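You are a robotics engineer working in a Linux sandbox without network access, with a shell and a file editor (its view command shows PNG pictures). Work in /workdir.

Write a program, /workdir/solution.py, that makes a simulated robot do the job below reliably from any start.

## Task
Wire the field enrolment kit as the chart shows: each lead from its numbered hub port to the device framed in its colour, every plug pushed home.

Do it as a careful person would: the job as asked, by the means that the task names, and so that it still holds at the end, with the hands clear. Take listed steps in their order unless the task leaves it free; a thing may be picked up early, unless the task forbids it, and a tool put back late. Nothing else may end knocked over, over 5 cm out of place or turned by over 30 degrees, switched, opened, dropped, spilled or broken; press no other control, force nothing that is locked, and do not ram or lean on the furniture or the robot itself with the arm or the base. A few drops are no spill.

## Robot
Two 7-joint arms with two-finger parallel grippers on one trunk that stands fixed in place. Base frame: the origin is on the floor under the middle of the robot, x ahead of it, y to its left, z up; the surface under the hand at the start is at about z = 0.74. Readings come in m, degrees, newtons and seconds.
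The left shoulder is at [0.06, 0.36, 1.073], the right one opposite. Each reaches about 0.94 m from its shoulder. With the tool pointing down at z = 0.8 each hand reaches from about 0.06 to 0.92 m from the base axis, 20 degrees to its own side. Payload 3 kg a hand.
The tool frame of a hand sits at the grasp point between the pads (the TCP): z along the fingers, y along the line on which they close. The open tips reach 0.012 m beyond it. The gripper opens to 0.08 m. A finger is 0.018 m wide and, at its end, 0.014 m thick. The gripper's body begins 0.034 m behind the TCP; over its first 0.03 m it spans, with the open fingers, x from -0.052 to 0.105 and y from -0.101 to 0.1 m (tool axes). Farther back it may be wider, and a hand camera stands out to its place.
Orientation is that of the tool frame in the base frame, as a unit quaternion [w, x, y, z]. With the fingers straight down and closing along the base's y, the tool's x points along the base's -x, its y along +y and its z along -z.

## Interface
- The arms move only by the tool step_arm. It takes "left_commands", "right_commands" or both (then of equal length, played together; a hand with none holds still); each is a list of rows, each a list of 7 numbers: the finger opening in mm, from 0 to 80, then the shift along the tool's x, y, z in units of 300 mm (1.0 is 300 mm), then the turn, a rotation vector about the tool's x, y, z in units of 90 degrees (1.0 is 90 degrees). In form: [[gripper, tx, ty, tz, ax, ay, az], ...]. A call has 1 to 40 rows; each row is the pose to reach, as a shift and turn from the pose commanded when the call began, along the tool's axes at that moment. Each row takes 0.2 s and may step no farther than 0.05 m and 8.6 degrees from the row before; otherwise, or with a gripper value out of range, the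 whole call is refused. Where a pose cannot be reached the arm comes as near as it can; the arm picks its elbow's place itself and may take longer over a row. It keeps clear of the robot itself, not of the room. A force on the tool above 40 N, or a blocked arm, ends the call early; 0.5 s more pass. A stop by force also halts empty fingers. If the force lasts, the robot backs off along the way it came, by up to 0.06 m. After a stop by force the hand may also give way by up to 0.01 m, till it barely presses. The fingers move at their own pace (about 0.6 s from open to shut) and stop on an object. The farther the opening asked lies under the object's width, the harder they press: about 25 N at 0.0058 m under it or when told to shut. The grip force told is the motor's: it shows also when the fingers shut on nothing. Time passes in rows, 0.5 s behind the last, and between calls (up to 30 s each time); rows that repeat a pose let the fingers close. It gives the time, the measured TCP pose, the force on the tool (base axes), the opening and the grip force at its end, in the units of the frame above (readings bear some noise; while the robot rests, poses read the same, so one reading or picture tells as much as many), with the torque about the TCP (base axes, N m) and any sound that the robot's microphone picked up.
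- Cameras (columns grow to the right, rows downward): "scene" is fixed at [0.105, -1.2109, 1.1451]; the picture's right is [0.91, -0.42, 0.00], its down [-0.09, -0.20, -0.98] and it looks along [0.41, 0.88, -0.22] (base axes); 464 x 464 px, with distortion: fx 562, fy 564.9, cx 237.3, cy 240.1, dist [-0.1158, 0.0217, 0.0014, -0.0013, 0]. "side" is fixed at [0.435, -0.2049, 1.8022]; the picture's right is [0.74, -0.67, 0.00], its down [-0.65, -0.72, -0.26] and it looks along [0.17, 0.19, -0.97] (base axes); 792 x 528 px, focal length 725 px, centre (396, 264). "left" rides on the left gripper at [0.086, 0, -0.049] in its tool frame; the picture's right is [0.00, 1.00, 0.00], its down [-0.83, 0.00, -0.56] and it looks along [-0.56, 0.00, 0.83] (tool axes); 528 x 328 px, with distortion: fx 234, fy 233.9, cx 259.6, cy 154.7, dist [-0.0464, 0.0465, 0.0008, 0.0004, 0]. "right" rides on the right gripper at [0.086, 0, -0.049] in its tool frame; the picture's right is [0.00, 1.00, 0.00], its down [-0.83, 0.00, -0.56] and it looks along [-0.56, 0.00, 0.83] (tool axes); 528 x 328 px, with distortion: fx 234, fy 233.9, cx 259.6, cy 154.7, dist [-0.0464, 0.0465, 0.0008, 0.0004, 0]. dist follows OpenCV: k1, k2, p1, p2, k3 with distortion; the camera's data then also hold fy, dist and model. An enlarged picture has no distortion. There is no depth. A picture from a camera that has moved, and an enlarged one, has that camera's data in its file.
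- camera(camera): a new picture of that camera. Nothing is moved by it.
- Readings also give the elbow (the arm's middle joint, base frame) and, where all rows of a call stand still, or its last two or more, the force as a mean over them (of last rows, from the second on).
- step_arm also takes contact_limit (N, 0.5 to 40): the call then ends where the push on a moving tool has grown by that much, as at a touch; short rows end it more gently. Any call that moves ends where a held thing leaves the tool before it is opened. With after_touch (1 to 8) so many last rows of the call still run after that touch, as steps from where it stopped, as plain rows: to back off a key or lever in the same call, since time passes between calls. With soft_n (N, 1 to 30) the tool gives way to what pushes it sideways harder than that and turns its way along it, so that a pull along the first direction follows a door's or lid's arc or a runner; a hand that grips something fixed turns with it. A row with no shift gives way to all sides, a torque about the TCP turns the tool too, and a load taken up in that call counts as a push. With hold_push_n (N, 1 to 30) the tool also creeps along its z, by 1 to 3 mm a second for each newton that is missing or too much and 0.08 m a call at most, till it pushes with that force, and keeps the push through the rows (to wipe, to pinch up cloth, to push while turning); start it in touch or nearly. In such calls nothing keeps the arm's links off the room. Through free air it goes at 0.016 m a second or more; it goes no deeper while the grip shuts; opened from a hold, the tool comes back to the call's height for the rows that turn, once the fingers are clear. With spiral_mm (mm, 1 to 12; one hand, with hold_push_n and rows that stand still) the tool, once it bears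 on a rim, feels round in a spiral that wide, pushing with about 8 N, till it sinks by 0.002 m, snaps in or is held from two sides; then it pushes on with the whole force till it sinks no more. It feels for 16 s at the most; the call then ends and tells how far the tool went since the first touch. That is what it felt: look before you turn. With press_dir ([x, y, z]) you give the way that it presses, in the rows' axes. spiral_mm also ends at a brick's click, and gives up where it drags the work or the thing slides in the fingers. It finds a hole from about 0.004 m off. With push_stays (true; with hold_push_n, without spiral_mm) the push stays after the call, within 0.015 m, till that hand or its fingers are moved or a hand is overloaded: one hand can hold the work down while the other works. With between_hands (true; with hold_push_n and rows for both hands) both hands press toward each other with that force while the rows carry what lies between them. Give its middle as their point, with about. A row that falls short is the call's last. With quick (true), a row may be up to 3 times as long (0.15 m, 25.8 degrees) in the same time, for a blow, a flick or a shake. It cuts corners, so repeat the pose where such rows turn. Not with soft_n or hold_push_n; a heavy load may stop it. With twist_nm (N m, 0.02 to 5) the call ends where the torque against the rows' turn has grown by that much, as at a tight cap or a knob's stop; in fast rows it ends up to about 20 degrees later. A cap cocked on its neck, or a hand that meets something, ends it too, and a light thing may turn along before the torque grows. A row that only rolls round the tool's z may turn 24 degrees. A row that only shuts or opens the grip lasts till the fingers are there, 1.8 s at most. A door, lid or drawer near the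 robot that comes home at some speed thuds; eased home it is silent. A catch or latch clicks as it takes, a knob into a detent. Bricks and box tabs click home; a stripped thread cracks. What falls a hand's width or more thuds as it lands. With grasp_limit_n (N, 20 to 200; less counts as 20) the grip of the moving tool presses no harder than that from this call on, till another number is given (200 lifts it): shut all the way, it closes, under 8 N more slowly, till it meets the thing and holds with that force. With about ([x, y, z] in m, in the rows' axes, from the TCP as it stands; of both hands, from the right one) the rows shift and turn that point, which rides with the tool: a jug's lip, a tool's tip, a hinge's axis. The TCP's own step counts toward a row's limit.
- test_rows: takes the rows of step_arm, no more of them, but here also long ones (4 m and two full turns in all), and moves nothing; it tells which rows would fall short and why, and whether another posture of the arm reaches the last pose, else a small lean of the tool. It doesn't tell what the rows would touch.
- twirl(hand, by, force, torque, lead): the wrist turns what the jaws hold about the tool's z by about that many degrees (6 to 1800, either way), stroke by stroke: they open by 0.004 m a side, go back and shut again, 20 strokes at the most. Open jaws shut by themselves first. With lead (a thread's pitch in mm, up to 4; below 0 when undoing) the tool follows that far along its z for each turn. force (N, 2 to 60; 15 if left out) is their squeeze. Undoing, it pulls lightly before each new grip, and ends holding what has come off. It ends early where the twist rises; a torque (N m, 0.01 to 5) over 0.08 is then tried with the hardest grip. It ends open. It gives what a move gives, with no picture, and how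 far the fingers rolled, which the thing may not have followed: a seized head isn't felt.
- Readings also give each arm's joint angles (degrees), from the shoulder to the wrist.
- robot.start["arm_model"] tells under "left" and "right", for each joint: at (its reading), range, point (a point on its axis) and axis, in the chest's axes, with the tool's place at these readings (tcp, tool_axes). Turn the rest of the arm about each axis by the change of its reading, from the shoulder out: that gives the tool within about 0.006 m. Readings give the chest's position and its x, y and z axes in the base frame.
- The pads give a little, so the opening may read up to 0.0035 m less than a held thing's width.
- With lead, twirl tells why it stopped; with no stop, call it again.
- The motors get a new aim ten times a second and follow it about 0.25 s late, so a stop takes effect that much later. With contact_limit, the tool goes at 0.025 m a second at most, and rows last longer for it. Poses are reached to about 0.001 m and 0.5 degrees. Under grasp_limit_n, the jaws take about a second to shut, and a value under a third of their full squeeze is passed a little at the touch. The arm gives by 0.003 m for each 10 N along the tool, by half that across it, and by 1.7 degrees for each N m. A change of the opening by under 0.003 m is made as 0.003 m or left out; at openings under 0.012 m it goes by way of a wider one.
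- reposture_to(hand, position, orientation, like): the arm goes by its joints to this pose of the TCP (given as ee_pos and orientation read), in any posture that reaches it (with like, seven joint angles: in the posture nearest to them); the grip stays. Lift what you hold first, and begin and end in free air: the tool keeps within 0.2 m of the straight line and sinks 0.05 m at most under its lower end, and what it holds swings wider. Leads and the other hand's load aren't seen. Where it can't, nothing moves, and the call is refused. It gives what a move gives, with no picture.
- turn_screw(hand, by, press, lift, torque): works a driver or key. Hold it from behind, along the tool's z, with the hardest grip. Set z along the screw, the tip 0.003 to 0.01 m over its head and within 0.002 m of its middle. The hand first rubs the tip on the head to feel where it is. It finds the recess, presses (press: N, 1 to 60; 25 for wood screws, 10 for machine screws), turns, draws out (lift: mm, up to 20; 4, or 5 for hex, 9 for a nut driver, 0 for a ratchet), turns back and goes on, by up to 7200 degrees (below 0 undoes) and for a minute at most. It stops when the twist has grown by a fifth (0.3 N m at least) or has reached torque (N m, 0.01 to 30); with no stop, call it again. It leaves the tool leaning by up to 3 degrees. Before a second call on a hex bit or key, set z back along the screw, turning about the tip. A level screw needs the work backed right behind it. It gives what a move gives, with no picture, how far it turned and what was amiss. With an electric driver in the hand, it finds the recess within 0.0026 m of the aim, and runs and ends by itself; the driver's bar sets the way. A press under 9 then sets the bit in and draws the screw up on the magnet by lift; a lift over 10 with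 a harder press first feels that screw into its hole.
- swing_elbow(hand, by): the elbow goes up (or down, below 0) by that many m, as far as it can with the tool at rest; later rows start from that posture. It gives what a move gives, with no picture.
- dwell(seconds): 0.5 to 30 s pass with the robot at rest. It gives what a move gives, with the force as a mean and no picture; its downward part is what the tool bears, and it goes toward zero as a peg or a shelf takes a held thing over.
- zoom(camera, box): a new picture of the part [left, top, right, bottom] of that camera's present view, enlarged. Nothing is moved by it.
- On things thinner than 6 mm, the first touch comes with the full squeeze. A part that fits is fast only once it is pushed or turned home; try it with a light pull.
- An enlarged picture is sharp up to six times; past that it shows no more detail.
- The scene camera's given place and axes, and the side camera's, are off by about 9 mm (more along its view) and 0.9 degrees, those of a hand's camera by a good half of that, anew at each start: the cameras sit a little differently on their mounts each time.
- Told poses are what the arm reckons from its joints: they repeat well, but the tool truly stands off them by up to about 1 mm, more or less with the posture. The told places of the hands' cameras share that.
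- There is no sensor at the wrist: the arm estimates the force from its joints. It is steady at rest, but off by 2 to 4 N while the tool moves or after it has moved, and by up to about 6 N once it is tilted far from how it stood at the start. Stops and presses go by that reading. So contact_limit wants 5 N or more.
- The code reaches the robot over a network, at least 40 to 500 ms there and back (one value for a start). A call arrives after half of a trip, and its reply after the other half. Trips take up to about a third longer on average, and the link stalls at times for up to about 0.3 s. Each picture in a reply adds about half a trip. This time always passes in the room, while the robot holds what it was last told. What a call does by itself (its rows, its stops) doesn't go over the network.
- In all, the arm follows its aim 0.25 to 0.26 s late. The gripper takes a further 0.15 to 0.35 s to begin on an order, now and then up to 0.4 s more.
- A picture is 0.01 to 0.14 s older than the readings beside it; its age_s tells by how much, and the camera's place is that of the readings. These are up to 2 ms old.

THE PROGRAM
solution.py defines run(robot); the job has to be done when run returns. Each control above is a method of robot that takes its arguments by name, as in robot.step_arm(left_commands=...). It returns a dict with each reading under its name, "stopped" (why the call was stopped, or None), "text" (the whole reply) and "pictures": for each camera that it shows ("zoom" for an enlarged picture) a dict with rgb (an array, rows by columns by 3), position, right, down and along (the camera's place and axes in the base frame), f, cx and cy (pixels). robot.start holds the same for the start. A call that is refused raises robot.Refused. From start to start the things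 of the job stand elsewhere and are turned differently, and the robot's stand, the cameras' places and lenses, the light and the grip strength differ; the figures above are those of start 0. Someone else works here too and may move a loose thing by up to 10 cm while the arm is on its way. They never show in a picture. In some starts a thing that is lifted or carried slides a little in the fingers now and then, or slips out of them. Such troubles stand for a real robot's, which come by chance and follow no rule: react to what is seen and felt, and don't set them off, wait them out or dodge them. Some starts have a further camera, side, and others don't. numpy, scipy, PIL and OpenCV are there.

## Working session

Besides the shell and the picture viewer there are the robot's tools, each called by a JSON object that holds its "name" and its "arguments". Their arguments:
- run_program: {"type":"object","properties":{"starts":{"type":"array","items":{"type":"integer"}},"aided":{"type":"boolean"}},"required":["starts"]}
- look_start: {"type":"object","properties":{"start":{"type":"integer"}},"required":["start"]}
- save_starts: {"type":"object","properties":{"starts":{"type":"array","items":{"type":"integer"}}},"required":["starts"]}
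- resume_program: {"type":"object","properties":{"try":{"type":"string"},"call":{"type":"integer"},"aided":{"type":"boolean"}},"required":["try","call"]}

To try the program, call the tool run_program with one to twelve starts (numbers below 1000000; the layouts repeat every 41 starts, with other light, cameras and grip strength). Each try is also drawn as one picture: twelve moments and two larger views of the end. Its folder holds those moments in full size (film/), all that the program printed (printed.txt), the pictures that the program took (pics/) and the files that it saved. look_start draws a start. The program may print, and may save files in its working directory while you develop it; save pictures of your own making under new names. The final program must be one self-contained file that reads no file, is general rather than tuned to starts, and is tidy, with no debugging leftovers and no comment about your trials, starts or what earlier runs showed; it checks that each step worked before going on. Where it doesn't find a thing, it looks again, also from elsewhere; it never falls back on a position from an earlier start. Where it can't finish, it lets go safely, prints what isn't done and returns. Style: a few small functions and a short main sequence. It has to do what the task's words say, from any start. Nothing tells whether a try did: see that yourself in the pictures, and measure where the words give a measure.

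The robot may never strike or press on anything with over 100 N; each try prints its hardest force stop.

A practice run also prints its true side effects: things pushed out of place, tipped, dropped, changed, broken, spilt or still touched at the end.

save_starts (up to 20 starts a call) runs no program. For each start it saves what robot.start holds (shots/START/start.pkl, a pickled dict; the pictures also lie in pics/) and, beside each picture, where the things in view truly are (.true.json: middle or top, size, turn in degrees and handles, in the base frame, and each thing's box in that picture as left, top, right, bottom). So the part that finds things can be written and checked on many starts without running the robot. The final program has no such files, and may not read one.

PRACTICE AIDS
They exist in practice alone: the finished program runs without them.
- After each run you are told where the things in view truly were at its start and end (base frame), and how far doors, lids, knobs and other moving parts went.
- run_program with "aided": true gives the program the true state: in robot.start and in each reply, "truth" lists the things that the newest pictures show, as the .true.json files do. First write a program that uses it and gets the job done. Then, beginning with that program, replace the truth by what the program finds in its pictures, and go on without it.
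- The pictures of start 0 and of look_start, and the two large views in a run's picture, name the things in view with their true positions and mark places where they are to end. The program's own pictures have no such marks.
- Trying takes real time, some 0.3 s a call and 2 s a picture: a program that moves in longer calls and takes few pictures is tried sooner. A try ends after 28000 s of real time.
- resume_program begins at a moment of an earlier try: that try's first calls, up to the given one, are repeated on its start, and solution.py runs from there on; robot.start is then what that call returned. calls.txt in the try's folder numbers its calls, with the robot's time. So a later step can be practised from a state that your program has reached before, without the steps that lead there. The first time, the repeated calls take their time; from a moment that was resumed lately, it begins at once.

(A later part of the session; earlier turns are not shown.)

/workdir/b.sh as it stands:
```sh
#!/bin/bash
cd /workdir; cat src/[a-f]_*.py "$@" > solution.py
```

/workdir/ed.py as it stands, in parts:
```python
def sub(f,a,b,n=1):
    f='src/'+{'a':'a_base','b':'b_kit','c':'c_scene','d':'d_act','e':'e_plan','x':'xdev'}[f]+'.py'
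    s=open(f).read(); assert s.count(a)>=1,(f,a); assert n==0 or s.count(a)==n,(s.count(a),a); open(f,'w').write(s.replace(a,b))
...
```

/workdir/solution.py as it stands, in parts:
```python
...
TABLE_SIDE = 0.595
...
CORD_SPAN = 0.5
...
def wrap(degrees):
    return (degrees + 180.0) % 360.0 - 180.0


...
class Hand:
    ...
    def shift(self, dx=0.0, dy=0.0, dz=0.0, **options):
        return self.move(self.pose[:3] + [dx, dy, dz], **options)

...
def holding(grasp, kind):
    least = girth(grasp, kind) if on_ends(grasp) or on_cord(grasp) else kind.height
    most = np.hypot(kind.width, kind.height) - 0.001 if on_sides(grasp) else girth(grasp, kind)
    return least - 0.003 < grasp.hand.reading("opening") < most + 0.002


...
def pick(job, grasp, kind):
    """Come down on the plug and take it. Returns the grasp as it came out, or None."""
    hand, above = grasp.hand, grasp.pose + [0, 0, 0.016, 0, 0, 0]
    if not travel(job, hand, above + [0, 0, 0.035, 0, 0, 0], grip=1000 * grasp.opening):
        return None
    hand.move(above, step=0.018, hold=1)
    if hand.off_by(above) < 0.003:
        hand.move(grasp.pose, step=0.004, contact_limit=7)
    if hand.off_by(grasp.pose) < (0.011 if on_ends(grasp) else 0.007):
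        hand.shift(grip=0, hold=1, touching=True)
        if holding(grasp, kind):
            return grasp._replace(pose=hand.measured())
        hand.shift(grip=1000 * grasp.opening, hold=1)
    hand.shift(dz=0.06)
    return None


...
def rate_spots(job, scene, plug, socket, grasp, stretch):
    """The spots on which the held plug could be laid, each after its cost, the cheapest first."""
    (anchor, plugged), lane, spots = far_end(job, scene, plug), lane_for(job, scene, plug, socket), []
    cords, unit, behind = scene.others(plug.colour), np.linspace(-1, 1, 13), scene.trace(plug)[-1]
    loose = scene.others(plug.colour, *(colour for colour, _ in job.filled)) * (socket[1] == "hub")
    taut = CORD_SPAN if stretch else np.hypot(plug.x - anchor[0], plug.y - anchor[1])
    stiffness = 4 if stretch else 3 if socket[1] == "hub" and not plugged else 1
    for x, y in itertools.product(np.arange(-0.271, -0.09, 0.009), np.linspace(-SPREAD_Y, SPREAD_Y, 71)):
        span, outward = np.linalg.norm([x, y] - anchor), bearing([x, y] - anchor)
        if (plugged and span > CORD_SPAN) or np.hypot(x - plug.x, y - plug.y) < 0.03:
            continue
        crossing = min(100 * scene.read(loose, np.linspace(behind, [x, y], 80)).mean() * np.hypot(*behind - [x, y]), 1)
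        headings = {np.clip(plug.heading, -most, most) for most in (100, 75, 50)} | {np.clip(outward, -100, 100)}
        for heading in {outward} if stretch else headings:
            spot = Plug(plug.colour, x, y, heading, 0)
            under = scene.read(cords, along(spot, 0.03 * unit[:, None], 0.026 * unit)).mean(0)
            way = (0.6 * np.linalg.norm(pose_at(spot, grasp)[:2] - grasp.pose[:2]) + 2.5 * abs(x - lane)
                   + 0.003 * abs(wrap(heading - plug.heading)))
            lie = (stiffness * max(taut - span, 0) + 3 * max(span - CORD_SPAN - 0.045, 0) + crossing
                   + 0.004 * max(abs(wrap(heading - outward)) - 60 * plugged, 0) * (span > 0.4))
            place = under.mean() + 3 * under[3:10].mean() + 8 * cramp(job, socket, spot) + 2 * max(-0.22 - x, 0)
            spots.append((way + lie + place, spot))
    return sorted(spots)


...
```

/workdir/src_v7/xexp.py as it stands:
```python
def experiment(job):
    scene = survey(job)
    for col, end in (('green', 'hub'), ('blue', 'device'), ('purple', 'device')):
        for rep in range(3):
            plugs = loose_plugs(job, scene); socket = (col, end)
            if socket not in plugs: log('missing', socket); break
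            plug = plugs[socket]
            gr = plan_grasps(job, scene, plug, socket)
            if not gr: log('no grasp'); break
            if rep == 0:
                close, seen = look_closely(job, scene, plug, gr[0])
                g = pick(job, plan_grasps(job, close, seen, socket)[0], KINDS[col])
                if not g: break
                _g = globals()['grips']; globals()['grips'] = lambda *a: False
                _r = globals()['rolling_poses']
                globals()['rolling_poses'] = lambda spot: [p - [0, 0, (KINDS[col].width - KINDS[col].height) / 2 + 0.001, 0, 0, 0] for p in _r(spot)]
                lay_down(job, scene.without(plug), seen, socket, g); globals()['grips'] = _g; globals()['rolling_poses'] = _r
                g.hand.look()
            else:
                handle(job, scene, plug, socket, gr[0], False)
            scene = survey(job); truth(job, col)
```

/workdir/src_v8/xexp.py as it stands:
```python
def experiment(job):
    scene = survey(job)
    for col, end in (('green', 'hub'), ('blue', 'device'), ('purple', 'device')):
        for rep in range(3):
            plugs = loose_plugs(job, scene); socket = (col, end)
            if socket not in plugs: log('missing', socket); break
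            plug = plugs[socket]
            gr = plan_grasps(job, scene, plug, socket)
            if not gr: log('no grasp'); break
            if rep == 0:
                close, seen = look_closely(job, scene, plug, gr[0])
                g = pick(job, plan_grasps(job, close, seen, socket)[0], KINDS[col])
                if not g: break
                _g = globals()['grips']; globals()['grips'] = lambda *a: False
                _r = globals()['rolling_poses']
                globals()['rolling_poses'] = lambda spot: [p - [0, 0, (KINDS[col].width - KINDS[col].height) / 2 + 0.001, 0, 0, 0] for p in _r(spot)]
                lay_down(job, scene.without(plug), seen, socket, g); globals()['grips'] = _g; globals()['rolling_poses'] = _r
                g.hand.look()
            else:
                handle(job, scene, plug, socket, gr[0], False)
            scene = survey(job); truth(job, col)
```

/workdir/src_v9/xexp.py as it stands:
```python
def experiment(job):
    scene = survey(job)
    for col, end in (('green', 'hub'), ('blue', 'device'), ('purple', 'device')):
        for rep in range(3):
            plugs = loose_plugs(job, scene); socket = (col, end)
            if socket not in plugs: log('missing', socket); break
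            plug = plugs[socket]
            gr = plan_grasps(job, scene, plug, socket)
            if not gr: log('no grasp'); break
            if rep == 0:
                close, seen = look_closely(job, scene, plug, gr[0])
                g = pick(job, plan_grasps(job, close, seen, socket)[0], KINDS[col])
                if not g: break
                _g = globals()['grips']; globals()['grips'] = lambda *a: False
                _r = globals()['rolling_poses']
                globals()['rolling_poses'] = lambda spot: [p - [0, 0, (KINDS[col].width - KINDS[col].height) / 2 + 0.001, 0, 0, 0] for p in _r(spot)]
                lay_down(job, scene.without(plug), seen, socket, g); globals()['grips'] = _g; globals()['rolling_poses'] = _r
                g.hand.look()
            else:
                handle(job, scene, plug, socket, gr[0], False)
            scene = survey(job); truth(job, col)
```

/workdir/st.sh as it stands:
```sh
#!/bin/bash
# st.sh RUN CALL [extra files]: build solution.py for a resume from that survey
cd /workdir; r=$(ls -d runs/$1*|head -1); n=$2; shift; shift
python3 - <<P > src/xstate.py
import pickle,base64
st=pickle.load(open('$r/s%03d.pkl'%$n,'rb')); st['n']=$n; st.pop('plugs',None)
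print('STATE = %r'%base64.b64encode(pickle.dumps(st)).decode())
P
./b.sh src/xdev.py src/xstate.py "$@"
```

{"name": "resume_program", "arguments": {"try": "029_start46", "call": 495}}

```text
start 46: the program ran to its end; ended at 1245 s after 11 calls; force stops 0; side effects: ek green lead b is still touched; ek yellow lead is still touched; ek blue lead is still touched; ek purple lead is still touched; picture: runs/033_start46/film.png
truly, at the start (base frame, m): red lead middle [0.577, 0.173, 0.743]; red plug middle [0.556, 0.445, 0.746], turned 5.0 degrees; red plug middle [0.598, -0.099, 0.746], turned -176.0 degrees; green lead middle [0.55, 0.018, 0.743]; green plug middle [0.538, 0.287, 0.745], turned -7.0 degrees; green plug middle [0.547, -0.252, 0.745], turned 179.0 degrees; orange lead middle [0.726, 0.023, 0.743]; orange plug middle [0.774, 0.29, 0.746], turned -4.0 degrees; orange plug middle [0.687, -0.244, 0.745], turned -175.0 degrees; yellow lead middle [0.639, 0.115, 0.743]; yellow plug middle [0.636, 0.388, 0.745], turned 0.0 degrees; yellow plug middle [0.641, -0.157, 0.745], turned -180.0 degrees; white lead middle [0.688, 0.102, 0.743]; white plug middle [0.679, 0.37, 0.745], turned 2.0 degrees; white plug middle [0.73, -0.162, 0.745], turned 180.0 degrees; blue lead middle [0.755, 0.173, 0.743]
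truly, at the end (base frame, m): red lead middle [0.595, 0.361, 0.75]; red plug middle [0.56, 0.612, 0.746], turned -3.0 degrees; red plug middle [0.77, 0.214, 0.78], turned -90.0 degrees; green lead middle [0.624, 0.103, 0.744]; green plug middle [0.536, 0.338, 0.745], turned 38.0 degrees; green plug middle [0.567, -0.141, 0.747], turned 163.0 degrees; orange lead middle [0.66, 0.36, 0.75]; orange plug middle [0.685, 0.62, 0.745], turned -4.0 degrees; orange plug middle [0.769, 0.176, 0.78], turned -90.0 degrees; yellow lead middle [0.614, -0.119, 0.749]; yellow plug middle [0.769, 0.062, 0.78], turned -89.0 degrees; yellow plug middle [0.57, -0.379, 0.745], turned -177.0 degrees; white lead middle [0.655, -0.069, 0.749]; white plug middle [0.769, 0.138, 0.78], turned -89.0 degrees; white plug middle [0.638, -0.336, 0.745], turned -178.0 degrees; blue lead middle [0.632, -0.167, 0.751]
close 2.599999999999909 0.0173 29.0 None (-212.4 -234.4 19.5 -104.9 14.0 -0.1)
close 1.599999999999909 0.0166 29.6 None (-213.6 -233.8 18.8 -105.0 14.1 0.1)
close 1.6000000000001364 0.0166 29.1 None (-213.4 -233.4 18.0 -105.1 14.1 0.1)
```

```bash
cd /workdir && ls runs | tail -4 && cat src/xexp.py | head -3
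```

```text
030_start33
031_start46
032_start46
033_start46
DZ, OPT, REP = 0.0, {'grasp_limit_n': 60}, 3
def experiment(job):
    h = job.hands[0]; h.grip = 22; rng = np.random.default_rng(1)
```

```bash
cd /workdir && sed -i "1s/.*/DZ, OPT, REP = 0.0, {}, 3/" src/xexp.py && ./st.sh 029_start46 491 src/xexp.py
```

```text
(no output)
```

{"name": "resume_program", "arguments": {"try": "029_start46", "call": 495}}

```text
start 46: the program ran to its end; ended at 1244 s after 11 calls; force stops 0; side effects: ek blue lead is still touched; ek purple lead is still touched; picture: runs/034_start46/film.png
truly, at the start (base frame, m): red lead middle [0.577, 0.173, 0.743]; red plug middle [0.556, 0.445, 0.746], turned 5.0 degrees; red plug middle [0.598, -0.099, 0.746], turned -176.0 degrees; green lead middle [0.55, 0.018, 0.743]; green plug middle [0.538, 0.287, 0.745], turned -7.0 degrees; green plug middle [0.547, -0.252, 0.745], turned 179.0 degrees; orange lead middle [0.726, 0.023, 0.743]; orange plug middle [0.774, 0.29, 0.746], turned -4.0 degrees; orange plug middle [0.687, -0.244, 0.745], turned -175.0 degrees; yellow lead middle [0.639, 0.115, 0.743]; yellow plug middle [0.636, 0.388, 0.745], turned 0.0 degrees; yellow plug middle [0.641, -0.157, 0.745], turned -180.0 degrees; white lead middle [0.688, 0.102, 0.743]; white plug middle [0.679, 0.37, 0.745], turned 2.0 degrees; white plug middle [0.73, -0.162, 0.745], turned 180.0 degrees; blue lead middle [0.755, 0.173, 0.743]
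truly, at the end (base frame, m): red lead middle [0.595, 0.361, 0.75]; red plug middle [0.56, 0.612, 0.746], turned -3.0 degrees; red plug middle [0.77, 0.214, 0.78], turned -90.0 degrees; green lead middle [0.623, 0.101, 0.744]; green plug middle [0.537, 0.337, 0.745], turned 38.0 degrees; green plug middle [0.567, -0.145, 0.747], turned 162.0 degrees; orange lead middle [0.66, 0.36, 0.75]; orange plug middle [0.685, 0.62, 0.745], turned -4.0 degrees; orange plug middle [0.769, 0.176, 0.78], turned -90.0 degrees; yellow lead middle [0.615, -0.119, 0.748]; yellow plug middle [0.769, 0.062, 0.78], turned -89.0 degrees; yellow plug middle [0.57, -0.379, 0.745], turned 179.0 degrees; white lead middle [0.655, -0.068, 0.749]; white plug middle [0.769, 0.138, 0.78], turned -89.0 degrees; white plug middle [0.638, -0.336, 0.745], turned -178.0 degrees; blue lead middle [0.634, -0.164, 0.751]
close 1.7999999999999545 0.017 28.3 None (-211.8 -233.4 18.4 -104.9 14.1 -0.1)
close 1.599999999999909 0.0158 29.1 None (-213.8 -233.5 19.1 -105.2 14.2 -0.2)
close 1.5 0.0158 28.9 None (-213.0 -233.7 18.3 -105.3 14.1 -0.1)
```

```bash
cd /workdir && python3 - <<'E'
from ed import *
sub('d','''        hand.shift(grip=0, hold=1, touching=True)
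        if holding(grasp, kind):''','''        hand.shift(grip=0, hold=1, touching=True, grasp_limit_n=60)
        if holding(grasp, kind):''')
sub('d','''    stiffness = 4 if stretch else 3 if socket[1] == "hub" and not plugged else 1
''','''    stiffness = 4 if stretch else 3 if socket[1] == "hub" and not plugged else 1
    shortest = 0 if plugged else taut + abs(anchor[1]) + 0.02 - TABLE_SIDE
''')
sub('d','''            lie = (stiffness * max(taut - span, 0) + 3 * max(span - CORD_SPAN - 0.045, 0) + crossing
                   + 0.004 * max(abs(wrap(heading - outward)) - 60 * plugged, 0) * (span > 0.4))''',
'''            lie = (stiffness * max(taut - span, 0) + 10 * max(shortest - span, 0) + 3 * max(span - CORD_SPAN - 0.045, 0)
                   + crossing + 0.004 * max(abs(wrap(heading - outward)) - 60 * plugged, 0) * (span > 0.4))''')
E
awk 'length>120{print FILENAME": "FNR}' src/[a-e]_*.py; ./b.sh src/xdev.py && python3 -m py_compile solution.py && cat t_smoke.py | head -30
```

```text
from dv import *
import time
def fake(job,views):
    def move(s,*w,**k):
        for x in w: s.pose=np.concatenate([x,s.pose[len(x):]])
        return True
    S.Hand.move=move; S.Hand.measured=lambda s,near=None:s.pose.copy(); S.Hand.look=lambda s,box=None:min(views,key=lambda v:abs(v.origin[1]-s.pose[1]))
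    S.Hand.unwind=lambda s:None
    job.approached=set(job.filled)
_m=S.Hand.measured
for run,n in ():
    S.Hand.measured=_m
    job,sc,views=load(run,n); fake(job,views); t=time.time()
    sc=S.survey(job); print(len(sc.plugs),len(job.filled),time.time()-t)
    if n==814:
        S.inspect(job); print(job.unfinished()); continue
    _h=S.handle; S.handle=lambda job,scene,plug,s,g,ins:(print('handle',s,plug,ins,S.free_spot(job,scene.without(plug),plug,s,g)))
    todo=S.work_order(job,sc); print(todo); print(S.make_room(job,sc,todo[0]),S.advance(job,sc,todo[0]),time.time()-t); S.handle=_h
    S.Hand.reading=lambda s,k:np.array(.0163) if k=='opening' else np.zeros(7)
    S.advance(job,sc,todo[0])
    import importlib; importlib.reload(S); _m=S.Hand.measured
# reach of the new viewpoints over all layouts
for run in sorted(glob.glob('runs/02[5-8]_start*')):
    f=sorted(glob.glob(run+'/s[0-9]*.pkl'))
    if not f: continue
    st=pickle.load(open(f[0],'rb')); r=FakeRobot(int(run.split('start')[1])); hands=[]
    for name,frame,mount in st['hands']:
        h=S.Hand(r,name); h.set_frame(frame); hands.append(h)
    P=[S.aim([-.01,y,S.PORT_Z],0,4,.21) for y in (.278,0,-.317)]+[np.array([-.165,y,.28,0,-15,0]) for y in (.29,-.29)]
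    o=[round(1e3*max(h.spare_reach(p) for h in hands)) for p in P]
```

{"name": "run_program", "arguments": {"starts": [74,87,53,56,58,59,63,78,48,43,80,66], "aided": true}}

```text
start 74: the program ran to its end; ended at 1425 s after 597 calls; force stops 0; side effects: none; picture: runs/035_start74/film.png
truly, at the start (base frame, m): red lead middle [0.652, -0.076, 0.743]; red plug middle [0.693, 0.194, 0.746], turned -9.0 degrees; red plug middle [0.61, -0.346, 0.746], turned 171.0 degrees; green lead middle [0.452, 0.087, 0.743]; green plug middle [0.451, 0.36, 0.745], turned 0.0 degrees; green plug middle [0.452, -0.185, 0.745], turned -180.0 degrees; orange lead middle [0.644, -0.103, 0.743]; orange plug middle [0.619, 0.168, 0.745], turned 5.0 degrees; orange plug middle [0.668, -0.374, 0.745], turned -175.0 degrees; yellow lead middle [0.592, 0.012, 0.743]; yellow plug middle [0.595, 0.284, 0.745], turned 0.0 degrees; yellow plug middle [0.59, -0.261, 0.745], turned 180.0 degrees; white lead middle [0.683, 0.088, 0.743]; white plug middle [0.66, 0.359, 0.745], turned 5.0 degrees; white plug middle [0.706, -0.184, 0.745], turned -175.0 degrees; blue lead middle [0.645, 0.0, 0.743]
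truly, at the end (base frame, m): red lead middle [0.589, 0.241, 0.757]; red plug middle [0.72, 0.36, 0.78], turned -90.0 degrees; red plug middle [0.72, 0.114, 0.78], turned -90.0 degrees; green lead middle [0.592, 0.137, 0.76]; green plug middle [0.72, 0.278, 0.78], turned -90.0 degrees; green plug middle [0.719, 0.0, 0.78], turned -90.0 degrees; orange lead middle [0.584, 0.144, 0.757]; orange plug middle [0.72, 0.197, 0.78], turned -90.0 degrees; orange plug middle [0.719, 0.075, 0.78], turned -89.0 degrees; yellow lead middle [0.609, -0.155, 0.759]; yellow plug middle [0.719, -0.038, 0.78], turned -90.0 degrees; yellow plug middle [0.719, -0.197, 0.78], turned -90.0 degrees; white lead middle [0.604, -0.125, 0.756]; white plug middle [0.719, 0.038, 0.78], turned -90.0 degrees; white plug middle [0.719, -0.277, 0.78], turned -90.0 degrees; blue lead middle [0.589, -0.226, 0.755]
DONE []

start 87: the program ran to its end; ended at 1477 s after 655 calls; force stops 0; side effects: none; picture: runs/035_start87/film.png
truly, at the start (base frame, m): red lead middle [0.577, 0.173, 0.743]; red plug middle [0.556, 0.445, 0.746], turned 5.0 degrees; red plug middle [0.598, -0.099, 0.746], turned -176.0 degrees; green lead middle [0.55, 0.018, 0.743]; green plug middle [0.538, 0.287, 0.745], turned -7.0 degrees; green plug middle [0.547, -0.252, 0.745], turned 179.0 degrees; orange lead middle [0.726, 0.023, 0.743]; orange plug middle [0.774, 0.29, 0.746], turned -4.0 degrees; orange plug middle [0.687, -0.244, 0.745], turned -175.0 degrees; yellow lead middle [0.639, 0.115, 0.743]; yellow plug middle [0.636, 0.388, 0.745], turned 0.0 degrees; yellow plug middle [0.641, -0.157, 0.745], turned -180.0 degrees; white lead middle [0.688, 0.102, 0.743]; white plug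 middle [0.679, 0.37, 0.745], turned 2.0 degrees; white plug middle [0.73, -0.162, 0.745], turned 180.0 degrees; blue lead middle [0.755, 0.173, 0.743]
truly, at the end (base frame, m): red lead middle [0.638, 0.338, 0.757]; red plug middle [0.77, 0.46, 0.78], turned -90.0 degrees; red plug middle [0.77, 0.214, 0.78], turned -90.0 degrees; green lead middle [0.642, 0.237, 0.759]; green plug middle [0.769, 0.378, 0.78], turned -90.0 degrees; green plug middle [0.769, 0.1, 0.779], turned -91.0 degrees; orange lead middle [0.648, 0.28, 0.757]; orange plug middle [0.769, 0.297, 0.779], turned -90.0 degrees; orange plug middle [0.769, 0.176, 0.78], turned -91.0 degrees; yellow lead middle [0.631, -0.01, 0.757]; yellow plug middle [0.769, 0.062, 0.78], turned -90.0 degrees; yellow plug middle [0.769, -0.097, 0.78], turned -90.0 degrees; white lead middle [0.649, -0.023, 0.756]; white plug middle [0.769, 0.138, 0.78], turned -90.0 degrees; white plug middle [0.769, -0.177, 0.779], turned -90.0 degrees; blue lead middle [0.638, -0.146, 0.755]
DONE []

start 53: the program ran to its end; ended at 1274 s after 552 calls; force stops 0; side effects: none; picture: runs/035_start53/film.png
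truly, at the start (base frame, m): red lead middle [0.579, 0.115, 0.743]; red plug middle [0.562, 0.387, 0.746], turned 3.0 degrees; red plug middle [0.595, -0.157, 0.746], turned -177.0 degrees; green lead middle [0.533, -0.07, 0.743]; green plug middle [0.498, 0.2, 0.745], turned 7.0 degrees; green plug middle [0.568, -0.341, 0.745], turned -173.0 degrees; orange lead middle [0.67, 0.081, 0.743]; orange plug middle [0.69, 0.352, 0.745], turned -14.0 degrees; orange plug middle [0.655, -0.191, 0.745], turned 176.0 degrees; yellow lead middle [0.612, 0.037, 0.743]; yellow plug middle [0.603, 0.309, 0.745], turned 2.0 degrees; yellow plug middle [0.62, -0.236, 0.745], turned -178.0 degrees; white lead middle [0.71, -0.089, 0.743]; white plug middle [0.716, 0.184, 0.745], turned -2.0 degrees; white plug middle [0.701, -0.361, 0.745], turned 174.0 degrees; blue lead middle [0.695, 0.0, 0.743]
truly, at the end (base frame, m): red lead middle [0.637, 0.237, 0.757]; red plug middle [0.769, 0.36, 0.78], turned -89.0 degrees; red plug middle [0.77, 0.114, 0.78], turned -90.0 degrees; green lead middle [0.642, 0.136, 0.759]; green plug middle [0.769, 0.278, 0.78], turned -90.0 degrees; green plug middle [0.769, 0.0, 0.78], turned -90.0 degrees; orange lead middle [0.647, 0.179, 0.758]; orange plug middle [0.769, 0.197, 0.78], turned -91.0 degrees; orange plug middle [0.769, 0.076, 0.78], turned -90.0 degrees; yellow lead middle [0.66, -0.159, 0.759]; yellow plug middle [0.769, -0.038, 0.78], turned -90.0 degrees; yellow plug middle [0.769, -0.198, 0.78], turned -89.0 degrees; white lead middle [0.654, -0.125, 0.756]; white plug middle [0.769, 0.038, 0.78], turned -91.0 degrees; white plug middle [0.769, -0.277, 0.78], turned -90.0 degrees; blue lead middle [0.642, -0.242, 0.756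]
DONE []

start 56: the program ran to its end; ended at 1564 s after 700 calls; force stops 0; side effects: none; picture: runs/035_start56/film.png
truly, at the start (base frame, m): red lead middle [0.562, -0.052, 0.743]; red plug middle [0.603, 0.216, 0.746], turned -1.0 degrees; red plug middle [0.527, -0.321, 0.746], turned 173.0 degrees; green lead middle [0.385, 0.122, 0.743]; green plug middle [0.383, 0.394, 0.745], turned 0.0 degrees; green plug middle [0.387, -0.151, 0.745], turned -180.0 degrees; orange lead middle [0.531, 0.087, 0.743]; orange plug middle [0.541, 0.359, 0.745], turned -2.0 degrees; orange plug middle [0.52, -0.186, 0.745], turned 178.0 degrees; yellow lead middle [0.456, -0.052, 0.743]; yellow plug middle [0.466, 0.221, 0.745], turned -3.0 degrees; yellow plug middle [0.441, -0.323, 0.745], turned 169.0 degrees; white lead middle [0.599, 0.013, 0.743]; white plug middle [0.617, 0.284, 0.745], turned -3.0 degrees; white plug middle [0.579, -0.259, 0.746], turned 175.0 degrees; blue lead middle [0.565, -0.089, 0.745]
truly, at the end (base frame, m): red lead middle [0.492, 0.266, 0.757]; red plug middle [0.62, 0.41, 0.78], turned -90.0 degrees; red plug middle [0.619, 0.163, 0.78], turned -89.0 degrees; green lead middle [0.491, 0.187, 0.758]; green plug middle [0.619, 0.327, 0.78], turned -89.0 degrees; green plug middle [0.619, 0.05, 0.78], turned -90.0 degrees; orange lead middle [0.493, 0.221, 0.758]; orange plug middle [0.619, 0.247, 0.78], turned -91.0 degrees; orange plug middle [0.619, 0.126, 0.78], turned -90.0 degrees; yellow lead middle [0.482, -0.068, 0.756]; yellow plug middle [0.619, 0.012, 0.78], turned -90.0 degrees; yellow plug middle [0.619, -0.147, 0.78], turned -90.0 degrees; white lead middle [0.501, -0.073, 0.756];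 white plug middle [0.619, 0.088, 0.78], turned -90.0 degrees; white plug middle [0.619, -0.227, 0.78], turned -90.0 degrees; blue lead middle [0.488, -0.182, 0.756]
DONE []

start 58: the program ran to its end; ended at 1602 s after 725 calls; force stops 0; side effects: none; picture: runs/035_start58/film.png
truly, at the start (base frame, m): red lead middle [0.599, -0.05, 0.743]; red plug middle [0.599, 0.223, 0.746], turned 0.0 degrees; red plug middle [0.599, -0.323, 0.746], turned 180.0 degrees; green lead middle [0.525, 0.03, 0.743]; green plug middle [0.554, 0.301, 0.745], turned -6.0 degrees; green plug middle [0.496, -0.241, 0.745], turned 174.0 degrees; orange lead middle [0.69, -0.149, 0.743]; orange plug middle [0.671, 0.122, 0.745], turned 4.0 degrees; orange plug middle [0.71, -0.42, 0.745], turned 179.0 degrees; yellow lead middle [0.725, -0.148, 0.744]; yellow plug middle [0.761, 0.119, 0.745], turned -8.0 degrees; yellow plug middle [0.666, -0.409, 0.745], turned 177.0 degrees; white lead middle [0.735, -0.039, 0.743]; white plug middle [0.741, 0.233, 0.745], turned -2.0 degrees; white plug middle [0.735, -0.312, 0.745], turned 179.0 degrees; blue lead middle [0.697, -0.051, 0.744]
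truly, at the end (base frame, m): red lead middle [0.637, 0.188, 0.757]; red plug middle [0.77, 0.31, 0.78], turned -90.0 degrees; red plug middle [0.769, 0.064, 0.78], turned -90.0 degrees; green lead middle [0.642, 0.087, 0.759]; green plug middle [0.769, 0.227, 0.78], turned -90.0 degrees; green plug middle [0.769, -0.05, 0.78], turned -90.0 degrees; orange lead middle [0.647, 0.13, 0.757]; orange plug middle [0.769, 0.147, 0.78], turned -91.0 degrees; orange plug middle [0.769, 0.025, 0.78], turned -90.0 degrees; yellow lead middle [0.644, -0.195, 0.759]; yellow plug middle [0.769, -0.088, 0.779], turned -91.0 degrees; yellow plug middle [0.769, -0.247, 0.78], turned -90.0 degrees; white lead middle [0.654, -0.177, 0.755]; white plug middle [0.769, -0.012, 0.78], turned -90.0 degrees; white plug middle [0.769, -0.327, 0.78], turned -90.0 degrees; blue lead middle [0.645, -0.257, 0.756]
DONE []

start 59: the program ran to its end; ended at 2182 s after 942 calls; force stops 1, the hardest at 40 N; side effects: none; picture: runs/035_start59/film.png
truly, at the start (base frame, m): red lead middle [0.498, -0.038, 0.743]; red plug middle [0.505, 0.234, 0.746], turned -1.0 degrees; red plug middle [0.491, -0.311, 0.746], turned 179.0 degrees; green lead middle [0.4, -0.037, 0.743]; green plug middle [0.392, 0.235, 0.745], turned 2.0 degrees; green plug middle [0.408, -0.31, 0.745], turned -178.0 degrees; orange lead middle [0.599, 0.127, 0.743]; orange plug middle [0.631, 0.398, 0.745], turned -6.0 degrees; orange plug middle [0.569, -0.143, 0.745], turned 174.0 degrees; yellow lead middle [0.52, 0.044, 0.743]; yellow plug middle [0.515, 0.317, 0.745], turned 1.0 degrees; yellow plug middle [0.525, -0.228, 0.745], turned -179.0 degrees; white lead middle [0.621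, 0.137, 0.743]; white plug middle [0.584, 0.406, 0.745], turned 2.0 degrees; white plug middle [0.652, -0.134, 0.745], turned -173.0 degrees; blue lead middle [0.591, 0.065, 0.746]
truly, at the end (base frame, m): red lead middle [0.537, 0.288, 0.757]; red plug middle [0.669, 0.41, 0.78], turned -90.0 degrees; red plug middle [0.669, 0.164, 0.78], turned -90.0 degrees; green lead middle [0.542, 0.193, 0.76]; green plug middle [0.669, 0.328, 0.781], turned -90.0 degrees; green plug middle [0.669, 0.05, 0.78], turned -90.0 degrees; orange lead middle [0.547, 0.228, 0.757]; orange plug middle [0.669, 0.247, 0.78], turned -90.0 degrees; orange plug middle [0.669, 0.126, 0.779], turned -91.0 degrees; yellow lead middle [0.531, -0.071, 0.756]; yellow plug middle [0.669, 0.012, 0.78], turned -90.0 degrees; yellow plug middle [0.669, -0.147, 0.78], turned -90.0 degrees; white lead middle [0.551, -0.074, 0.755]; white plug middle [0.669, 0.088, 0.78], turned -90.0 degrees; white plug middle [0.669, -0.227, 0.78], turned -90.0 degrees; blue lead middle [0.538, -0.18, 0.759]
DONE []

start 63: the program ran to its end; ended at 1837 s after 773 calls; force stops 0; side effects: none; picture: runs/035_start63/film.png
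truly, at the start (base frame, m): red lead middle [0.67, -0.106, 0.745]; red plug middle [0.719, 0.161, 0.746], turned -9.0 degrees; red plug middle [0.622, -0.373, 0.746], turned 170.0 degrees; green lead middle [0.501, -0.088, 0.743]; green plug middle [0.561, 0.169, 0.746], turned -32.0 degrees; green plug middle [0.505, -0.359, 0.745], turned -179.0 degrees; orange lead middle [0.593, -0.101, 0.743]; orange plug middle [0.599, 0.171, 0.745], turned -1.0 degrees; orange plug middle [0.586, -0.374, 0.745], turned 179.0 degrees; yellow lead middle [0.573, 0.008, 0.743]; yellow plug middle [0.583, 0.281, 0.745], turned -2.0 degrees; yellow plug middle [0.564, -0.264, 0.745], turned 178.0 degrees; white lead middle [0.688, -0.006, 0.744]; white plug middle [0.678, 0.265, 0.745], turned 2.0 degrees; white plug middle [0.702, -0.277, 0.745], turned -177.0 degrees; blue lead middle [0.666, 0.081, 0.744]
truly, at the end (base frame, m): red lead middle [0.593, 0.257, 0.757]; red plug middle [0.72, 0.36, 0.78], turned -69.0 degrees; red plug middle [0.72, 0.114, 0.78], turned 75.0 degrees; green lead middle [0.592, 0.137, 0.76]; green plug middle [0.72, 0.278, 0.78], turned -90.0 degrees; green plug middle [0.719, 0.0, 0.78], turned -90.0 degrees; orange lead middle [0.584, 0.147, 0.756]; orange plug middle [0.719, 0.197, 0.78], turned -90.0 degrees; orange plug middle [0.719, 0.075, 0.78], turned -90.0 degrees; yellow lead middle [0.597, -0.146, 0.759]; yellow plug middle [0.719, -0.038, 0.78], turned -90.0 degrees; yellow plug middle [0.719, -0.197, 0.78], turned -89.0 degrees; white lead middle [0.599, -0.129, 0.756]; white plug middle [0.719, 0.037, 0.78], turned -88.0 degrees; white plug middle [0.719, -0.277, 0.78], turned -91.0 degrees; blue lead middle [0.596, -0.211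, 0.757]
DONE []

start 78: the program ran to its end; ended at 2878 s after 1103 calls; force stops 2, the hardest at 53 N; side effects: none; picture: runs/035_start78/film.png
truly, at the start (base frame, m): red lead middle [0.339, -0.122, 0.743]; red plug middle [0.358, 0.146, 0.746], turned -1.0 degrees; red plug middle [0.29, -0.386, 0.746], turned -180.0 degrees; green lead middle [0.31, -0.14, 0.744]; green plug middle [0.266, 0.129, 0.745], turned 10.0 degrees; green plug middle [0.355, -0.408, 0.745], turned -166.0 degrees; orange lead middle [0.469, 0.041, 0.743]; orange plug middle [0.428, 0.311, 0.745], turned 8.0 degrees; orange plug middle [0.512, -0.228, 0.745], turned -171.0 degrees; yellow lead middle [0.381, -0.05, 0.743]; yellow plug middle [0.381, 0.223, 0.745], turned 0.0 degrees; yellow plug middle [0.381, -0.323, 0.745], turned 180.0 degrees; white lead middle [0.459, -0.114, 0.743]; white plug middle [0.462, 0.158, 0.746], turned -2.0 degrees; white plug middle [0.451, -0.386, 0.745], turned 177.0 degrees; blue lead middle [0.415, 0.024, 0.743]
truly, at the end (base frame, m): red lead middle [0.352, 0.21, 0.752]; red plug middle [0.344, 0.458, 0.746], turned -12.0 degrees; red plug middle [0.52, 0.064, 0.78], turned -90.0 degrees; green lead middle [0.338, 0.203, 0.743]; green plug middle [0.39, 0.47, 0.745], turned -9.0 degrees; green plug middle [0.308, -0.067, 0.745], turned -176.0 degrees; orange lead middle [0.398, 0.127, 0.757]; orange plug middle [0.519, 0.147, 0.78], turned -90.0 degrees; orange plug middle [0.519, 0.026, 0.78], turned -90.0 degrees; yellow lead middle [0.381, -0.173, 0.756]; yellow plug middle [0.519, -0.088, 0.78], turned -91.0 degrees; yellow plug middle [0.519, -0.247, 0.78], turned -90.0 degrees; white lead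 middle [0.406, -0.167, 0.756]; white plug middle [0.517, -0.011, 0.779], turned -93.0 degrees; white plug middle [0.519, -0.327, 0.78], turned -90.0 degrees; blue lead middle [0.376, -0.324, 0.749]
The robot refused a call: dev time limit
Not done: the green lead is not home in its hub socket.
Not done: the white lead is not home in its device socket.
Not done: the blue lead is not home in its device socket.
Not done: the red lead is not home in its device socket.
Not done: the green lead is not home in its device socket.
Not done: the purple lead is not home in its device socket.
DONE [('green', 'hub'), ('white', 'device'), ('blue', 'device'), ('red', 'device'), ('green', 'device'), ('purple', 'device')]

start 48: the program ran to its end; ended at 1580 s after 713 calls; force stops 0; side effects: none; picture: runs/035_start48/film.png
truly, at the start (base frame, m): red lead middle [0.534, 0.007, 0.743]; red plug middle [0.512, 0.279, 0.746], turned 5.0 degrees; red plug middle [0.556, -0.264, 0.746], turned -175.0 degrees; green lead middle [0.423, 0.185, 0.743]; green plug middle [0.457, 0.446, 0.745], turned 5.0 degrees; green plug middle [0.406, -0.067, 0.745], turned -152.0 degrees; orange lead middle [0.58, 0.112, 0.743]; orange plug middle [0.59, 0.384, 0.745], turned -2.0 degrees; orange plug middle [0.568, -0.16, 0.745], turned 178.0 degrees; yellow lead middle [0.609, 0.165, 0.748]; yellow plug middle [0.65, 0.429, 0.745], turned 4.0 degrees; yellow plug middle [0.523, -0.091, 0.746], turned 164.0 degrees; white lead middle [0.616, 0.177, 0.743]; white plug middle [0.599, 0.448, 0.745], turned 3.0 degrees; white plug middle [0.635, -0.095, 0.745], turned -176.0 degrees; blue lead middle [0.653, 0.0, 0.743]
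truly, at the end (base frame, m): red lead middle [0.538, 0.339, 0.757]; red plug middle [0.67, 0.46, 0.78], turned -90.0 degrees; red plug middle [0.67, 0.214, 0.78], turned -90.0 degrees; green lead middle [0.542, 0.236, 0.759]; green plug middle [0.669, 0.378, 0.78], turned -90.0 degrees; green plug middle [0.669, 0.1, 0.78], turned -90.0 degrees; orange lead middle [0.55, 0.275, 0.758]; orange plug middle [0.669, 0.297, 0.78], turned -90.0 degrees; orange plug middle [0.669, 0.176, 0.78], turned -90.0 degrees; yellow lead middle [0.531, -0.022, 0.756]; yellow plug middle [0.669, 0.062, 0.78], turned -90.0 degrees; yellow plug middle [0.669, -0.097, 0.78], turned -90.0 degrees; white lead middle [0.549, -0.027, 0.757]; white plug middle [0.669, 0.138, 0.78], turned -90.0 degrees; white plug middle [0.669, -0.177, 0.78], turned -90.0 degrees; blue lead middle [0.54, -0.15, 0.755]
DONE []

start 43: the program ran to its end; ended at 1541 s after 628 calls; force stops 0; side effects: none; picture: runs/035_start43/film.png
truly, at the start (base frame, m): red lead middle [0.546, 0.111, 0.743]; red plug middle [0.58, 0.38, 0.746], turned -9.0 degrees; red plug middle [0.501, -0.155, 0.746], turned 180.0 degrees; green lead middle [0.416, 0.006, 0.743]; green plug middle [0.429, 0.277, 0.745], turned -2.0 degrees; green plug middle [0.414, -0.266, 0.745], turned 178.0 degrees; orange lead middle [0.656, -0.097, 0.743]; orange plug middle [0.657, 0.175, 0.745], turned 0.0 degrees; orange plug middle [0.656, -0.37, 0.745], turned 180.0 degrees; yellow lead middle [0.512, 0.042, 0.743]; yellow plug middle [0.506, 0.313, 0.745], turned 4.0 degrees; yellow plug middle [0.532, -0.228, 0.745], turned -179.0 degrees; white lead middle [0.642, -0.014, 0.743]; white plug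 middle [0.644, 0.258, 0.745], turned -1.0 degrees; white plug middle [0.639, -0.287, 0.745], turned 179.0 degrees; blue lead middle [0.595, 0.0, 0.743]
truly, at the end (base frame, m): red lead middle [0.537, 0.24, 0.757]; red plug middle [0.67, 0.36, 0.78], turned -90.0 degrees; red plug middle [0.669, 0.114, 0.78], turned -90.0 degrees; green lead middle [0.542, 0.136, 0.759]; green plug middle [0.67, 0.278, 0.78], turned -90.0 degrees; green plug middle [0.669, 0.0, 0.78], turned -90.0 degrees; orange lead middle [0.549, 0.18, 0.757]; orange plug middle [0.67, 0.197, 0.78], turned -90.0 degrees; orange plug middle [0.669, 0.075, 0.78], turned -89.0 degrees; yellow lead middle [0.531, -0.109, 0.757]; yellow plug middle [0.669, -0.038, 0.78], turned -90.0 degrees; yellow plug middle [0.669, -0.197, 0.78], turned -90.0 degrees; white lead middle [0.549, -0.123, 0.757]; white plug middle [0.669, 0.038, 0.78], turned -90.0 degrees; white plug middle [0.669, -0.277, 0.78], turned -90.0 degrees; blue lead middle [0.539, -0.241, 0.755]
DONE []

start 80: the program ran to its end; ended at 1438 s after 645 calls; force stops 0; side effects: none; picture: runs/035_start80/film.png
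truly, at the start (base frame, m): red lead middle [0.467, -0.049, 0.743]; red plug middle [0.492, 0.222, 0.746], turned -4.0 degrees; red plug middle [0.45, -0.321, 0.746], turned 175.0 degrees; green lead middle [0.392, 0.019, 0.743]; green plug middle [0.385, 0.291, 0.745], turned 1.0 degrees; green plug middle [0.398, -0.254, 0.745], turned -179.0 degrees; orange lead middle [0.563, 0.05, 0.743]; orange plug middle [0.562, 0.322, 0.745], turned 0.0 degrees; orange plug middle [0.563, -0.223, 0.745], turned 180.0 degrees; yellow lead middle [0.618, 0.147, 0.743]; yellow plug middle [0.578, 0.41, 0.745], turned -4.0 degrees; yellow plug middle [0.619, -0.112, 0.745], turned 156.0 degrees; white lead middle [0.669, 0.08, 0.743]; white plug middle [0.652, 0.351, 0.745], turned 1.0 degrees; white plug middle [0.664, -0.192, 0.745], turned 171.0 degrees; blue lead middle [0.596, 0.05, 0.744]
truly, at the end (base frame, m): red lead middle [0.542, 0.265, 0.757]; red plug middle [0.67, 0.41, 0.78], turned -90.0 degrees; red plug middle [0.67, 0.164, 0.779], turned -90.0 degrees; green lead middle [0.542, 0.189, 0.759]; green plug middle [0.67, 0.328, 0.78], turned -90.0 degrees; green plug middle [0.669, 0.05, 0.78], turned -90.0 degrees; orange lead middle [0.547, 0.227, 0.756]; orange plug middle [0.67, 0.247, 0.78], turned -90.0 degrees; orange plug middle [0.669, 0.126, 0.779], turned -90.0 degrees; yellow lead middle [0.568, -0.115, 0.758]; yellow plug middle [0.669, 0.012, 0.78], turned -90.0 degrees; yellow plug middle [0.669, -0.148, 0.78], turned -88.0 degrees; white lead middle [0.554, -0.067, 0.753]; white plug middle [0.669, 0.088, 0.78], turned -90.0 degrees; white plug middle [0.669, -0.227, 0.78], turned -90.0 degrees; blue lead middle [0.542, -0.185, 0.757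]
DONE []

start 66: the program ran to its end; ended at 1635 s after 697 calls; force stops 0; side effects: none; picture: runs/035_start66/film.png
truly, at the start (base frame, m): red lead middle [0.465, 0.042, 0.743]; red plug middle [0.427, 0.312, 0.746], turned 8.0 degrees; red plug middle [0.503, -0.228, 0.746], turned -172.0 degrees; green lead middle [0.401, -0.066, 0.743]; green plug middle [0.386, 0.206, 0.745], turned 3.0 degrees; green plug middle [0.413, -0.337, 0.745], turned 178.0 degrees; orange lead middle [0.617, -0.14, 0.743]; orange plug middle [0.615, 0.132, 0.745], turned 4.0 degrees; orange plug middle [0.598, -0.412, 0.745], turned 175.0 degrees; yellow lead middle [0.517, -0.141, 0.743]; yellow plug middle [0.52, 0.131, 0.745], turned -1.0 degrees; yellow plug middle [0.514, -0.414, 0.745], turned 179.0 degrees; white lead middle [0.66, -0.052, 0.743]; white plug middle [0.656, 0.221, 0.745], turned 2.0 degrees; white plug middle [0.661, -0.324, 0.745], turned 180.0 degrees; blue lead middle [0.595, -0.05, 0.743]
truly, at the end (base frame, m): red lead middle [0.538, 0.185, 0.757]; red plug middle [0.67, 0.31, 0.78], turned -90.0 degrees; red plug middle [0.67, 0.064, 0.78], turned -90.0 degrees; green lead middle [0.542, 0.086, 0.759]; green plug middle [0.67, 0.228, 0.78], turned -90.0 degrees; green plug middle [0.669, -0.05, 0.78], turned -90.0 degrees; orange lead middle [0.545, 0.127, 0.758]; orange plug middle [0.669, 0.147, 0.78], turned -90.0 degrees; orange plug middle [0.669, 0.026, 0.78], turned -90.0 degrees; yellow lead middle [0.531, -0.16, 0.757]; yellow plug middle [0.669, -0.088, 0.78], turned -90.0 degrees; yellow plug middle [0.669, -0.247, 0.779], turned -90.0 degrees; white lead middle [0.549, -0.177, 0.757]; white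 plug middle [0.669, -0.012, 0.78], turned -90.0 degrees; white plug middle [0.669, -0.327, 0.779], turned -90.0 degrees; blue lead middle [0.539, -0.287, 0.755]
DONE []
```

```bash
cd /workdir && python3 sm.py 035_start78 | cut -c1-150
```

```text
== runs/035_start78 41 attempts; real 5570 s
   37 pur(-292 -231 -97) dev A reach l p23 b7 s0 op19.2 lay-127,-371,-83
   60 gre(-267 175 106) dev A r p14 b6 s0 op16.1 lay-262,490,96 reach
   90 red(-174 207 98) dev A r p14 b6 s0 op11.0 lay-190,475,86
   108 yel(-154 -273 -92) dev A r p14 b6 s0 op16.1 lay-226,-520,-95 reach r p23 b7 s0 op16.1
   133 pur(-125 -369 -80) dev A reach NOLOOK l p28 b10 s0 MISS- r p14 b10 s0 op16.1
   173 pur(-126 -367 -83) dev A reach FORCE NOLOOK l p32 b9 s0 MISS-
   207 blu(-110 -197 -92) dev A r p14 b6 s0 op14.2 lay-154,-475,-90
   226 ora(-106 360 98) dev A l p14 b0 s-90 op28.8 lay-109,520,97
   244 whi(-83 -337 -90) dev A r p14 b0 s90 op28.8 lay-100,-520,-92
   263 pur(-227 164 111) hub A r p14 b6 s0 op19.2 lay-154,178,93
   281 whi(-49 25 76) hub A r p25 b0 s-90 op28.8 lay-109,0,77
   301 ora(-47 -34 -68) hub A l p25 b0 s90 op28.6 lay-91,-59,-50
   334 ora(-104 471 87) dev A l p14 b10 s0 op16.1 lay-109,520,92
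   351 blu(-133 69 88) hub  r p14 b6 s0 op13.9 h0.3/-1 IN
   377 pur(-158 182 94) hub  r p14 b44 s0 op2.6 lay-136,238,90
   395 pur(-136 237 89) hub  l p14 b6 s0 op19.2 h3.0/4 h0.0/-1 IN
   427 red(-195 -69 -93) hub  l p14 b0 s-25 op11.0 lay-226,-45,-94
   446 red(-224 -48 -128) hub  l p14 b6 s0 op11.0 h0.0/0 IN
   474 gre(-247 464 124) dev A r p14 b6 s0 reach MISS-
   492 gre(-247 464 124) dev A r p23 b7 s0 op16.1 lay-244,505,100
   510 ora(-89 -19 -66) hub  l p14 b0 s42 op16.1 lay-136,59,-93
   528 ora(-133 53 -37) hub  l p14 b92 s0 op2.9 lay-217,30,-100
   548 ora(-163 33 -64) hub  l p14 b6 s0 op16.1 h-0.7/1 IN FORCE FORCE
   580 yel(-117 -2 75) hub  r p14 b6 s0 op16.1 h1.3/-3 IN
   605 whi(-98 47 81) hub  l p25 b0 s-90 op28.6 lay-127,15,93
   623 whi(-125 19 92) hub  r p14 b6 s0 op16.3 h1.0/-2 h1.0/-1 IN
   665 gre(-182 -37 -91) hub  l p14 b6 s0 op16.1 h0.5/0 h-0.5/1 FAIL lay-217,-30,-87
   707 gre(-217 -34 -69) hub  r p14 b6 s0 op16.1 h0.0/0 h0.0/0 FAIL lay-208,0,-68
   747 gre(-205 -4 -40) hub  l p14 b6 s0 op16.1 h0.5/0 h-0.2/-1 FAIL lay-226,-30,-89
   790 gre(-227 -32 -72) hub  l p14 b10 s0 op16.1 h0.8/0 h0.0/0 FAIL lay-226,0,-90
   830 gre(-224 -6 -62) hub  r p14 b6 s0 op16.1 h-0.5/0 h0.3/0 FAIL lay-226,-45,-62
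   871 gre(-228 -50 -63) hub  l p14 b6 s0 op16.1 h0.5/0 h0.0/-1 FAIL lay-226,-15,-92
   915 gre(-218 472 124) dev A l p14 b6 s0 op16.1 lay-145,520,81
   935 pur(-132 -99 -68) dev A r p28 b10 s0 MISS25.2
   954 pur(-134 -101 -65) dev A r p14 b76 s180 op2.2 lay-163,-401,-100
   971 blu(-153 -583 -90) dev A r p14 b10 s0 op13.9 lay-172,-520,-93
   990 pur(-167 -376 -84) dev A r p28 b10 s0 op19.0 lay-127,-490,-90
   1013 ora(-84 533 71) dev  l p23 b7 s0 op16.1 h0.3/0 IN
   1038 yel(-155 -527 -103) dev  r p20 b0 s90 op28.6 lay-208,-505,-75
   1055 yel(-206 -506 -85) dev  r p14 b6 s0 op16.1 h0.8/-1 IN
   1083 whi(-112 -418 -80) dev  r p14 b6 s0 op16.1 h-0.7/0 IN reach
```

```bash
cd /workdir && python3 sm.py 035 FORCE POP FAIL reseat SLIP GONE | grep -v "^$" | cut -c1-150 | grep -v -A30 start78 | head -70; grep TRUTH runs/035_start63/log.txt | tail -1 | cut -c1-500; python3 sm.py 035_start63 red
```

```text
== runs/035_start43 28 attempts; real 2568 s
   604 reseat ('red', 'device')
== runs/035_start48 29 attempts; real 2838 s
   656 reseat ('yellow', 'hub')
   686 reseat ('yellow', 'device')
== runs/035_start53 23 attempts; real 2277 s
== runs/035_start56 31 attempts; real 2777 s
   659 reseat ('blue', 'device')
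   675 reseat ('red', 'device')
== runs/035_start58 33 attempts; real 2898 s
   671 reseat ('green', 'hub')
   694 reseat ('blue', 'device')
== runs/035_start59 42 attempts; real 3773 s
   289 gre(-311 -26 -90) hub A l p14 b6 s0 op16.0 lay-226,-15,-90 FORCE
   553 ora(-97 502 94) dev  l p14 b10 s0 op16.3 h1.0/0 FAIL lay-109,475,95
== runs/035_start63 35 attempts; real 3547 s
   463 whi(-109 18 60) hub  r p28 b10 s0 op16.1 h-5.7/13 h-1.7/12 FAIL lay-145,15,94
   729 reseat ('red', 'hub')
   748 reseat ('orange', 'device')
== runs/035_start66 30 attempts; real 2864 s
   669 reseat ('red', 'hub')
== runs/035_start74 26 attempts; real 2790 s
== runs/035_start78 41 attempts; real 5570 s
   173 pur(-126 -367 -83) dev A reach FORCE NOLOOK l p32 b9 s0 MISS-
   548 ora(-163 33 -64) hub  l p14 b6 s0 op16.1 h-0.7/1 IN FORCE FORCE
   665 gre(-182 -37 -91) hub  l p14 b6 s0 op16.1 h0.5/0 h-0.5/1 FAIL lay-217,-30,-87
   707 gre(-217 -34 -69) hub  r p14 b6 s0 op16.1 h0.0/0 h0.0/0 FAIL lay-208,0,-68
   747 gre(-205 -4 -40) hub  l p14 b6 s0 op16.1 h0.5/0 h-0.2/-1 FAIL lay-226,-30,-89
   790 gre(-227 -32 -72) hub  l p14 b10 s0 op16.1 h0.8/0 h0.0/0 FAIL lay-226,0,-90
   830 gre(-224 -6 -62) hub  r p14 b6 s0 op16.1 h-0.5/0 h0.3/0 FAIL lay-226,-45,-62
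   871 gre(-228 -50 -63) hub  l p14 b6 s0 op16.1 h0.5/0 h0.0/-1 FAIL lay-226,-15,-92
== runs/035_start80 28 attempts; real 2821 s
== runs/035_start87 30 attempts; real 3010 s
   377 whi(-168 22 115) hub  r p28 b10 s0 op16.1 h-5.2/15 FAIL lay-136,30,89 l p14 b6 s0 op16.1
   492 ora(-95 488 82) dev  l p14 b10 s0 op16.1 h0.3/1 FAIL lay-100,520,83
   610 pur(-265 -429 -76) dev  r p32 b9 s0 op19.2 h-1.2/12 FAIL lay-262,-490,-79
[772 t=1833 r=3545] TRUTH red(-13.5 360.0 40.6) y21 t90; red(-13.5 114.0 40.6) y165 t90; gre(-13.5 278.0 40.6) y0 t90; gre(-14.6 0.0 40.6) y0 t91; ora(-14.5 197.0 40.6) y0 t91; ora(-14.5 75.0 40.6) y0 t91; yel(-14.6 -38.0 40.6) y0 t91; yel(-14.6 -197.0 40.6) y1 t91; whi(-14.5 37.0 40.6) y2 t90; whi(-14.6 -277.0 40.6) y-1 t90
== runs/035_start63 35 attempts; real 3547 s
   148 red(-15 146 77) dev A l p32 b0 s-90 op28.7 lay-100,475,88
   206 red(-99 309 88) dev A l p25 b0 s-90 op28.7 lay-100,475,89
   225 red(-78 -67 -68) hub  l p22 b0 s42 op11.0 lay-145,-89,-95
   273 red(-99 421 85) dev A l p25 b0 s-90 op28.7 lay-100,490,85
   290 red(-143 -47 -94) hub  l p25 b0 s90 op28.7 lay-91,59,-50
   350 red(-88 57 -57) hub  l p14 b10 s0 op11.0 h1.0/-2 IN
   681 red(-87 576 83) dev  l p14 b6 s0 op11.0 h0.5/0 IN
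   729 reseat ('red', 'hub')
```

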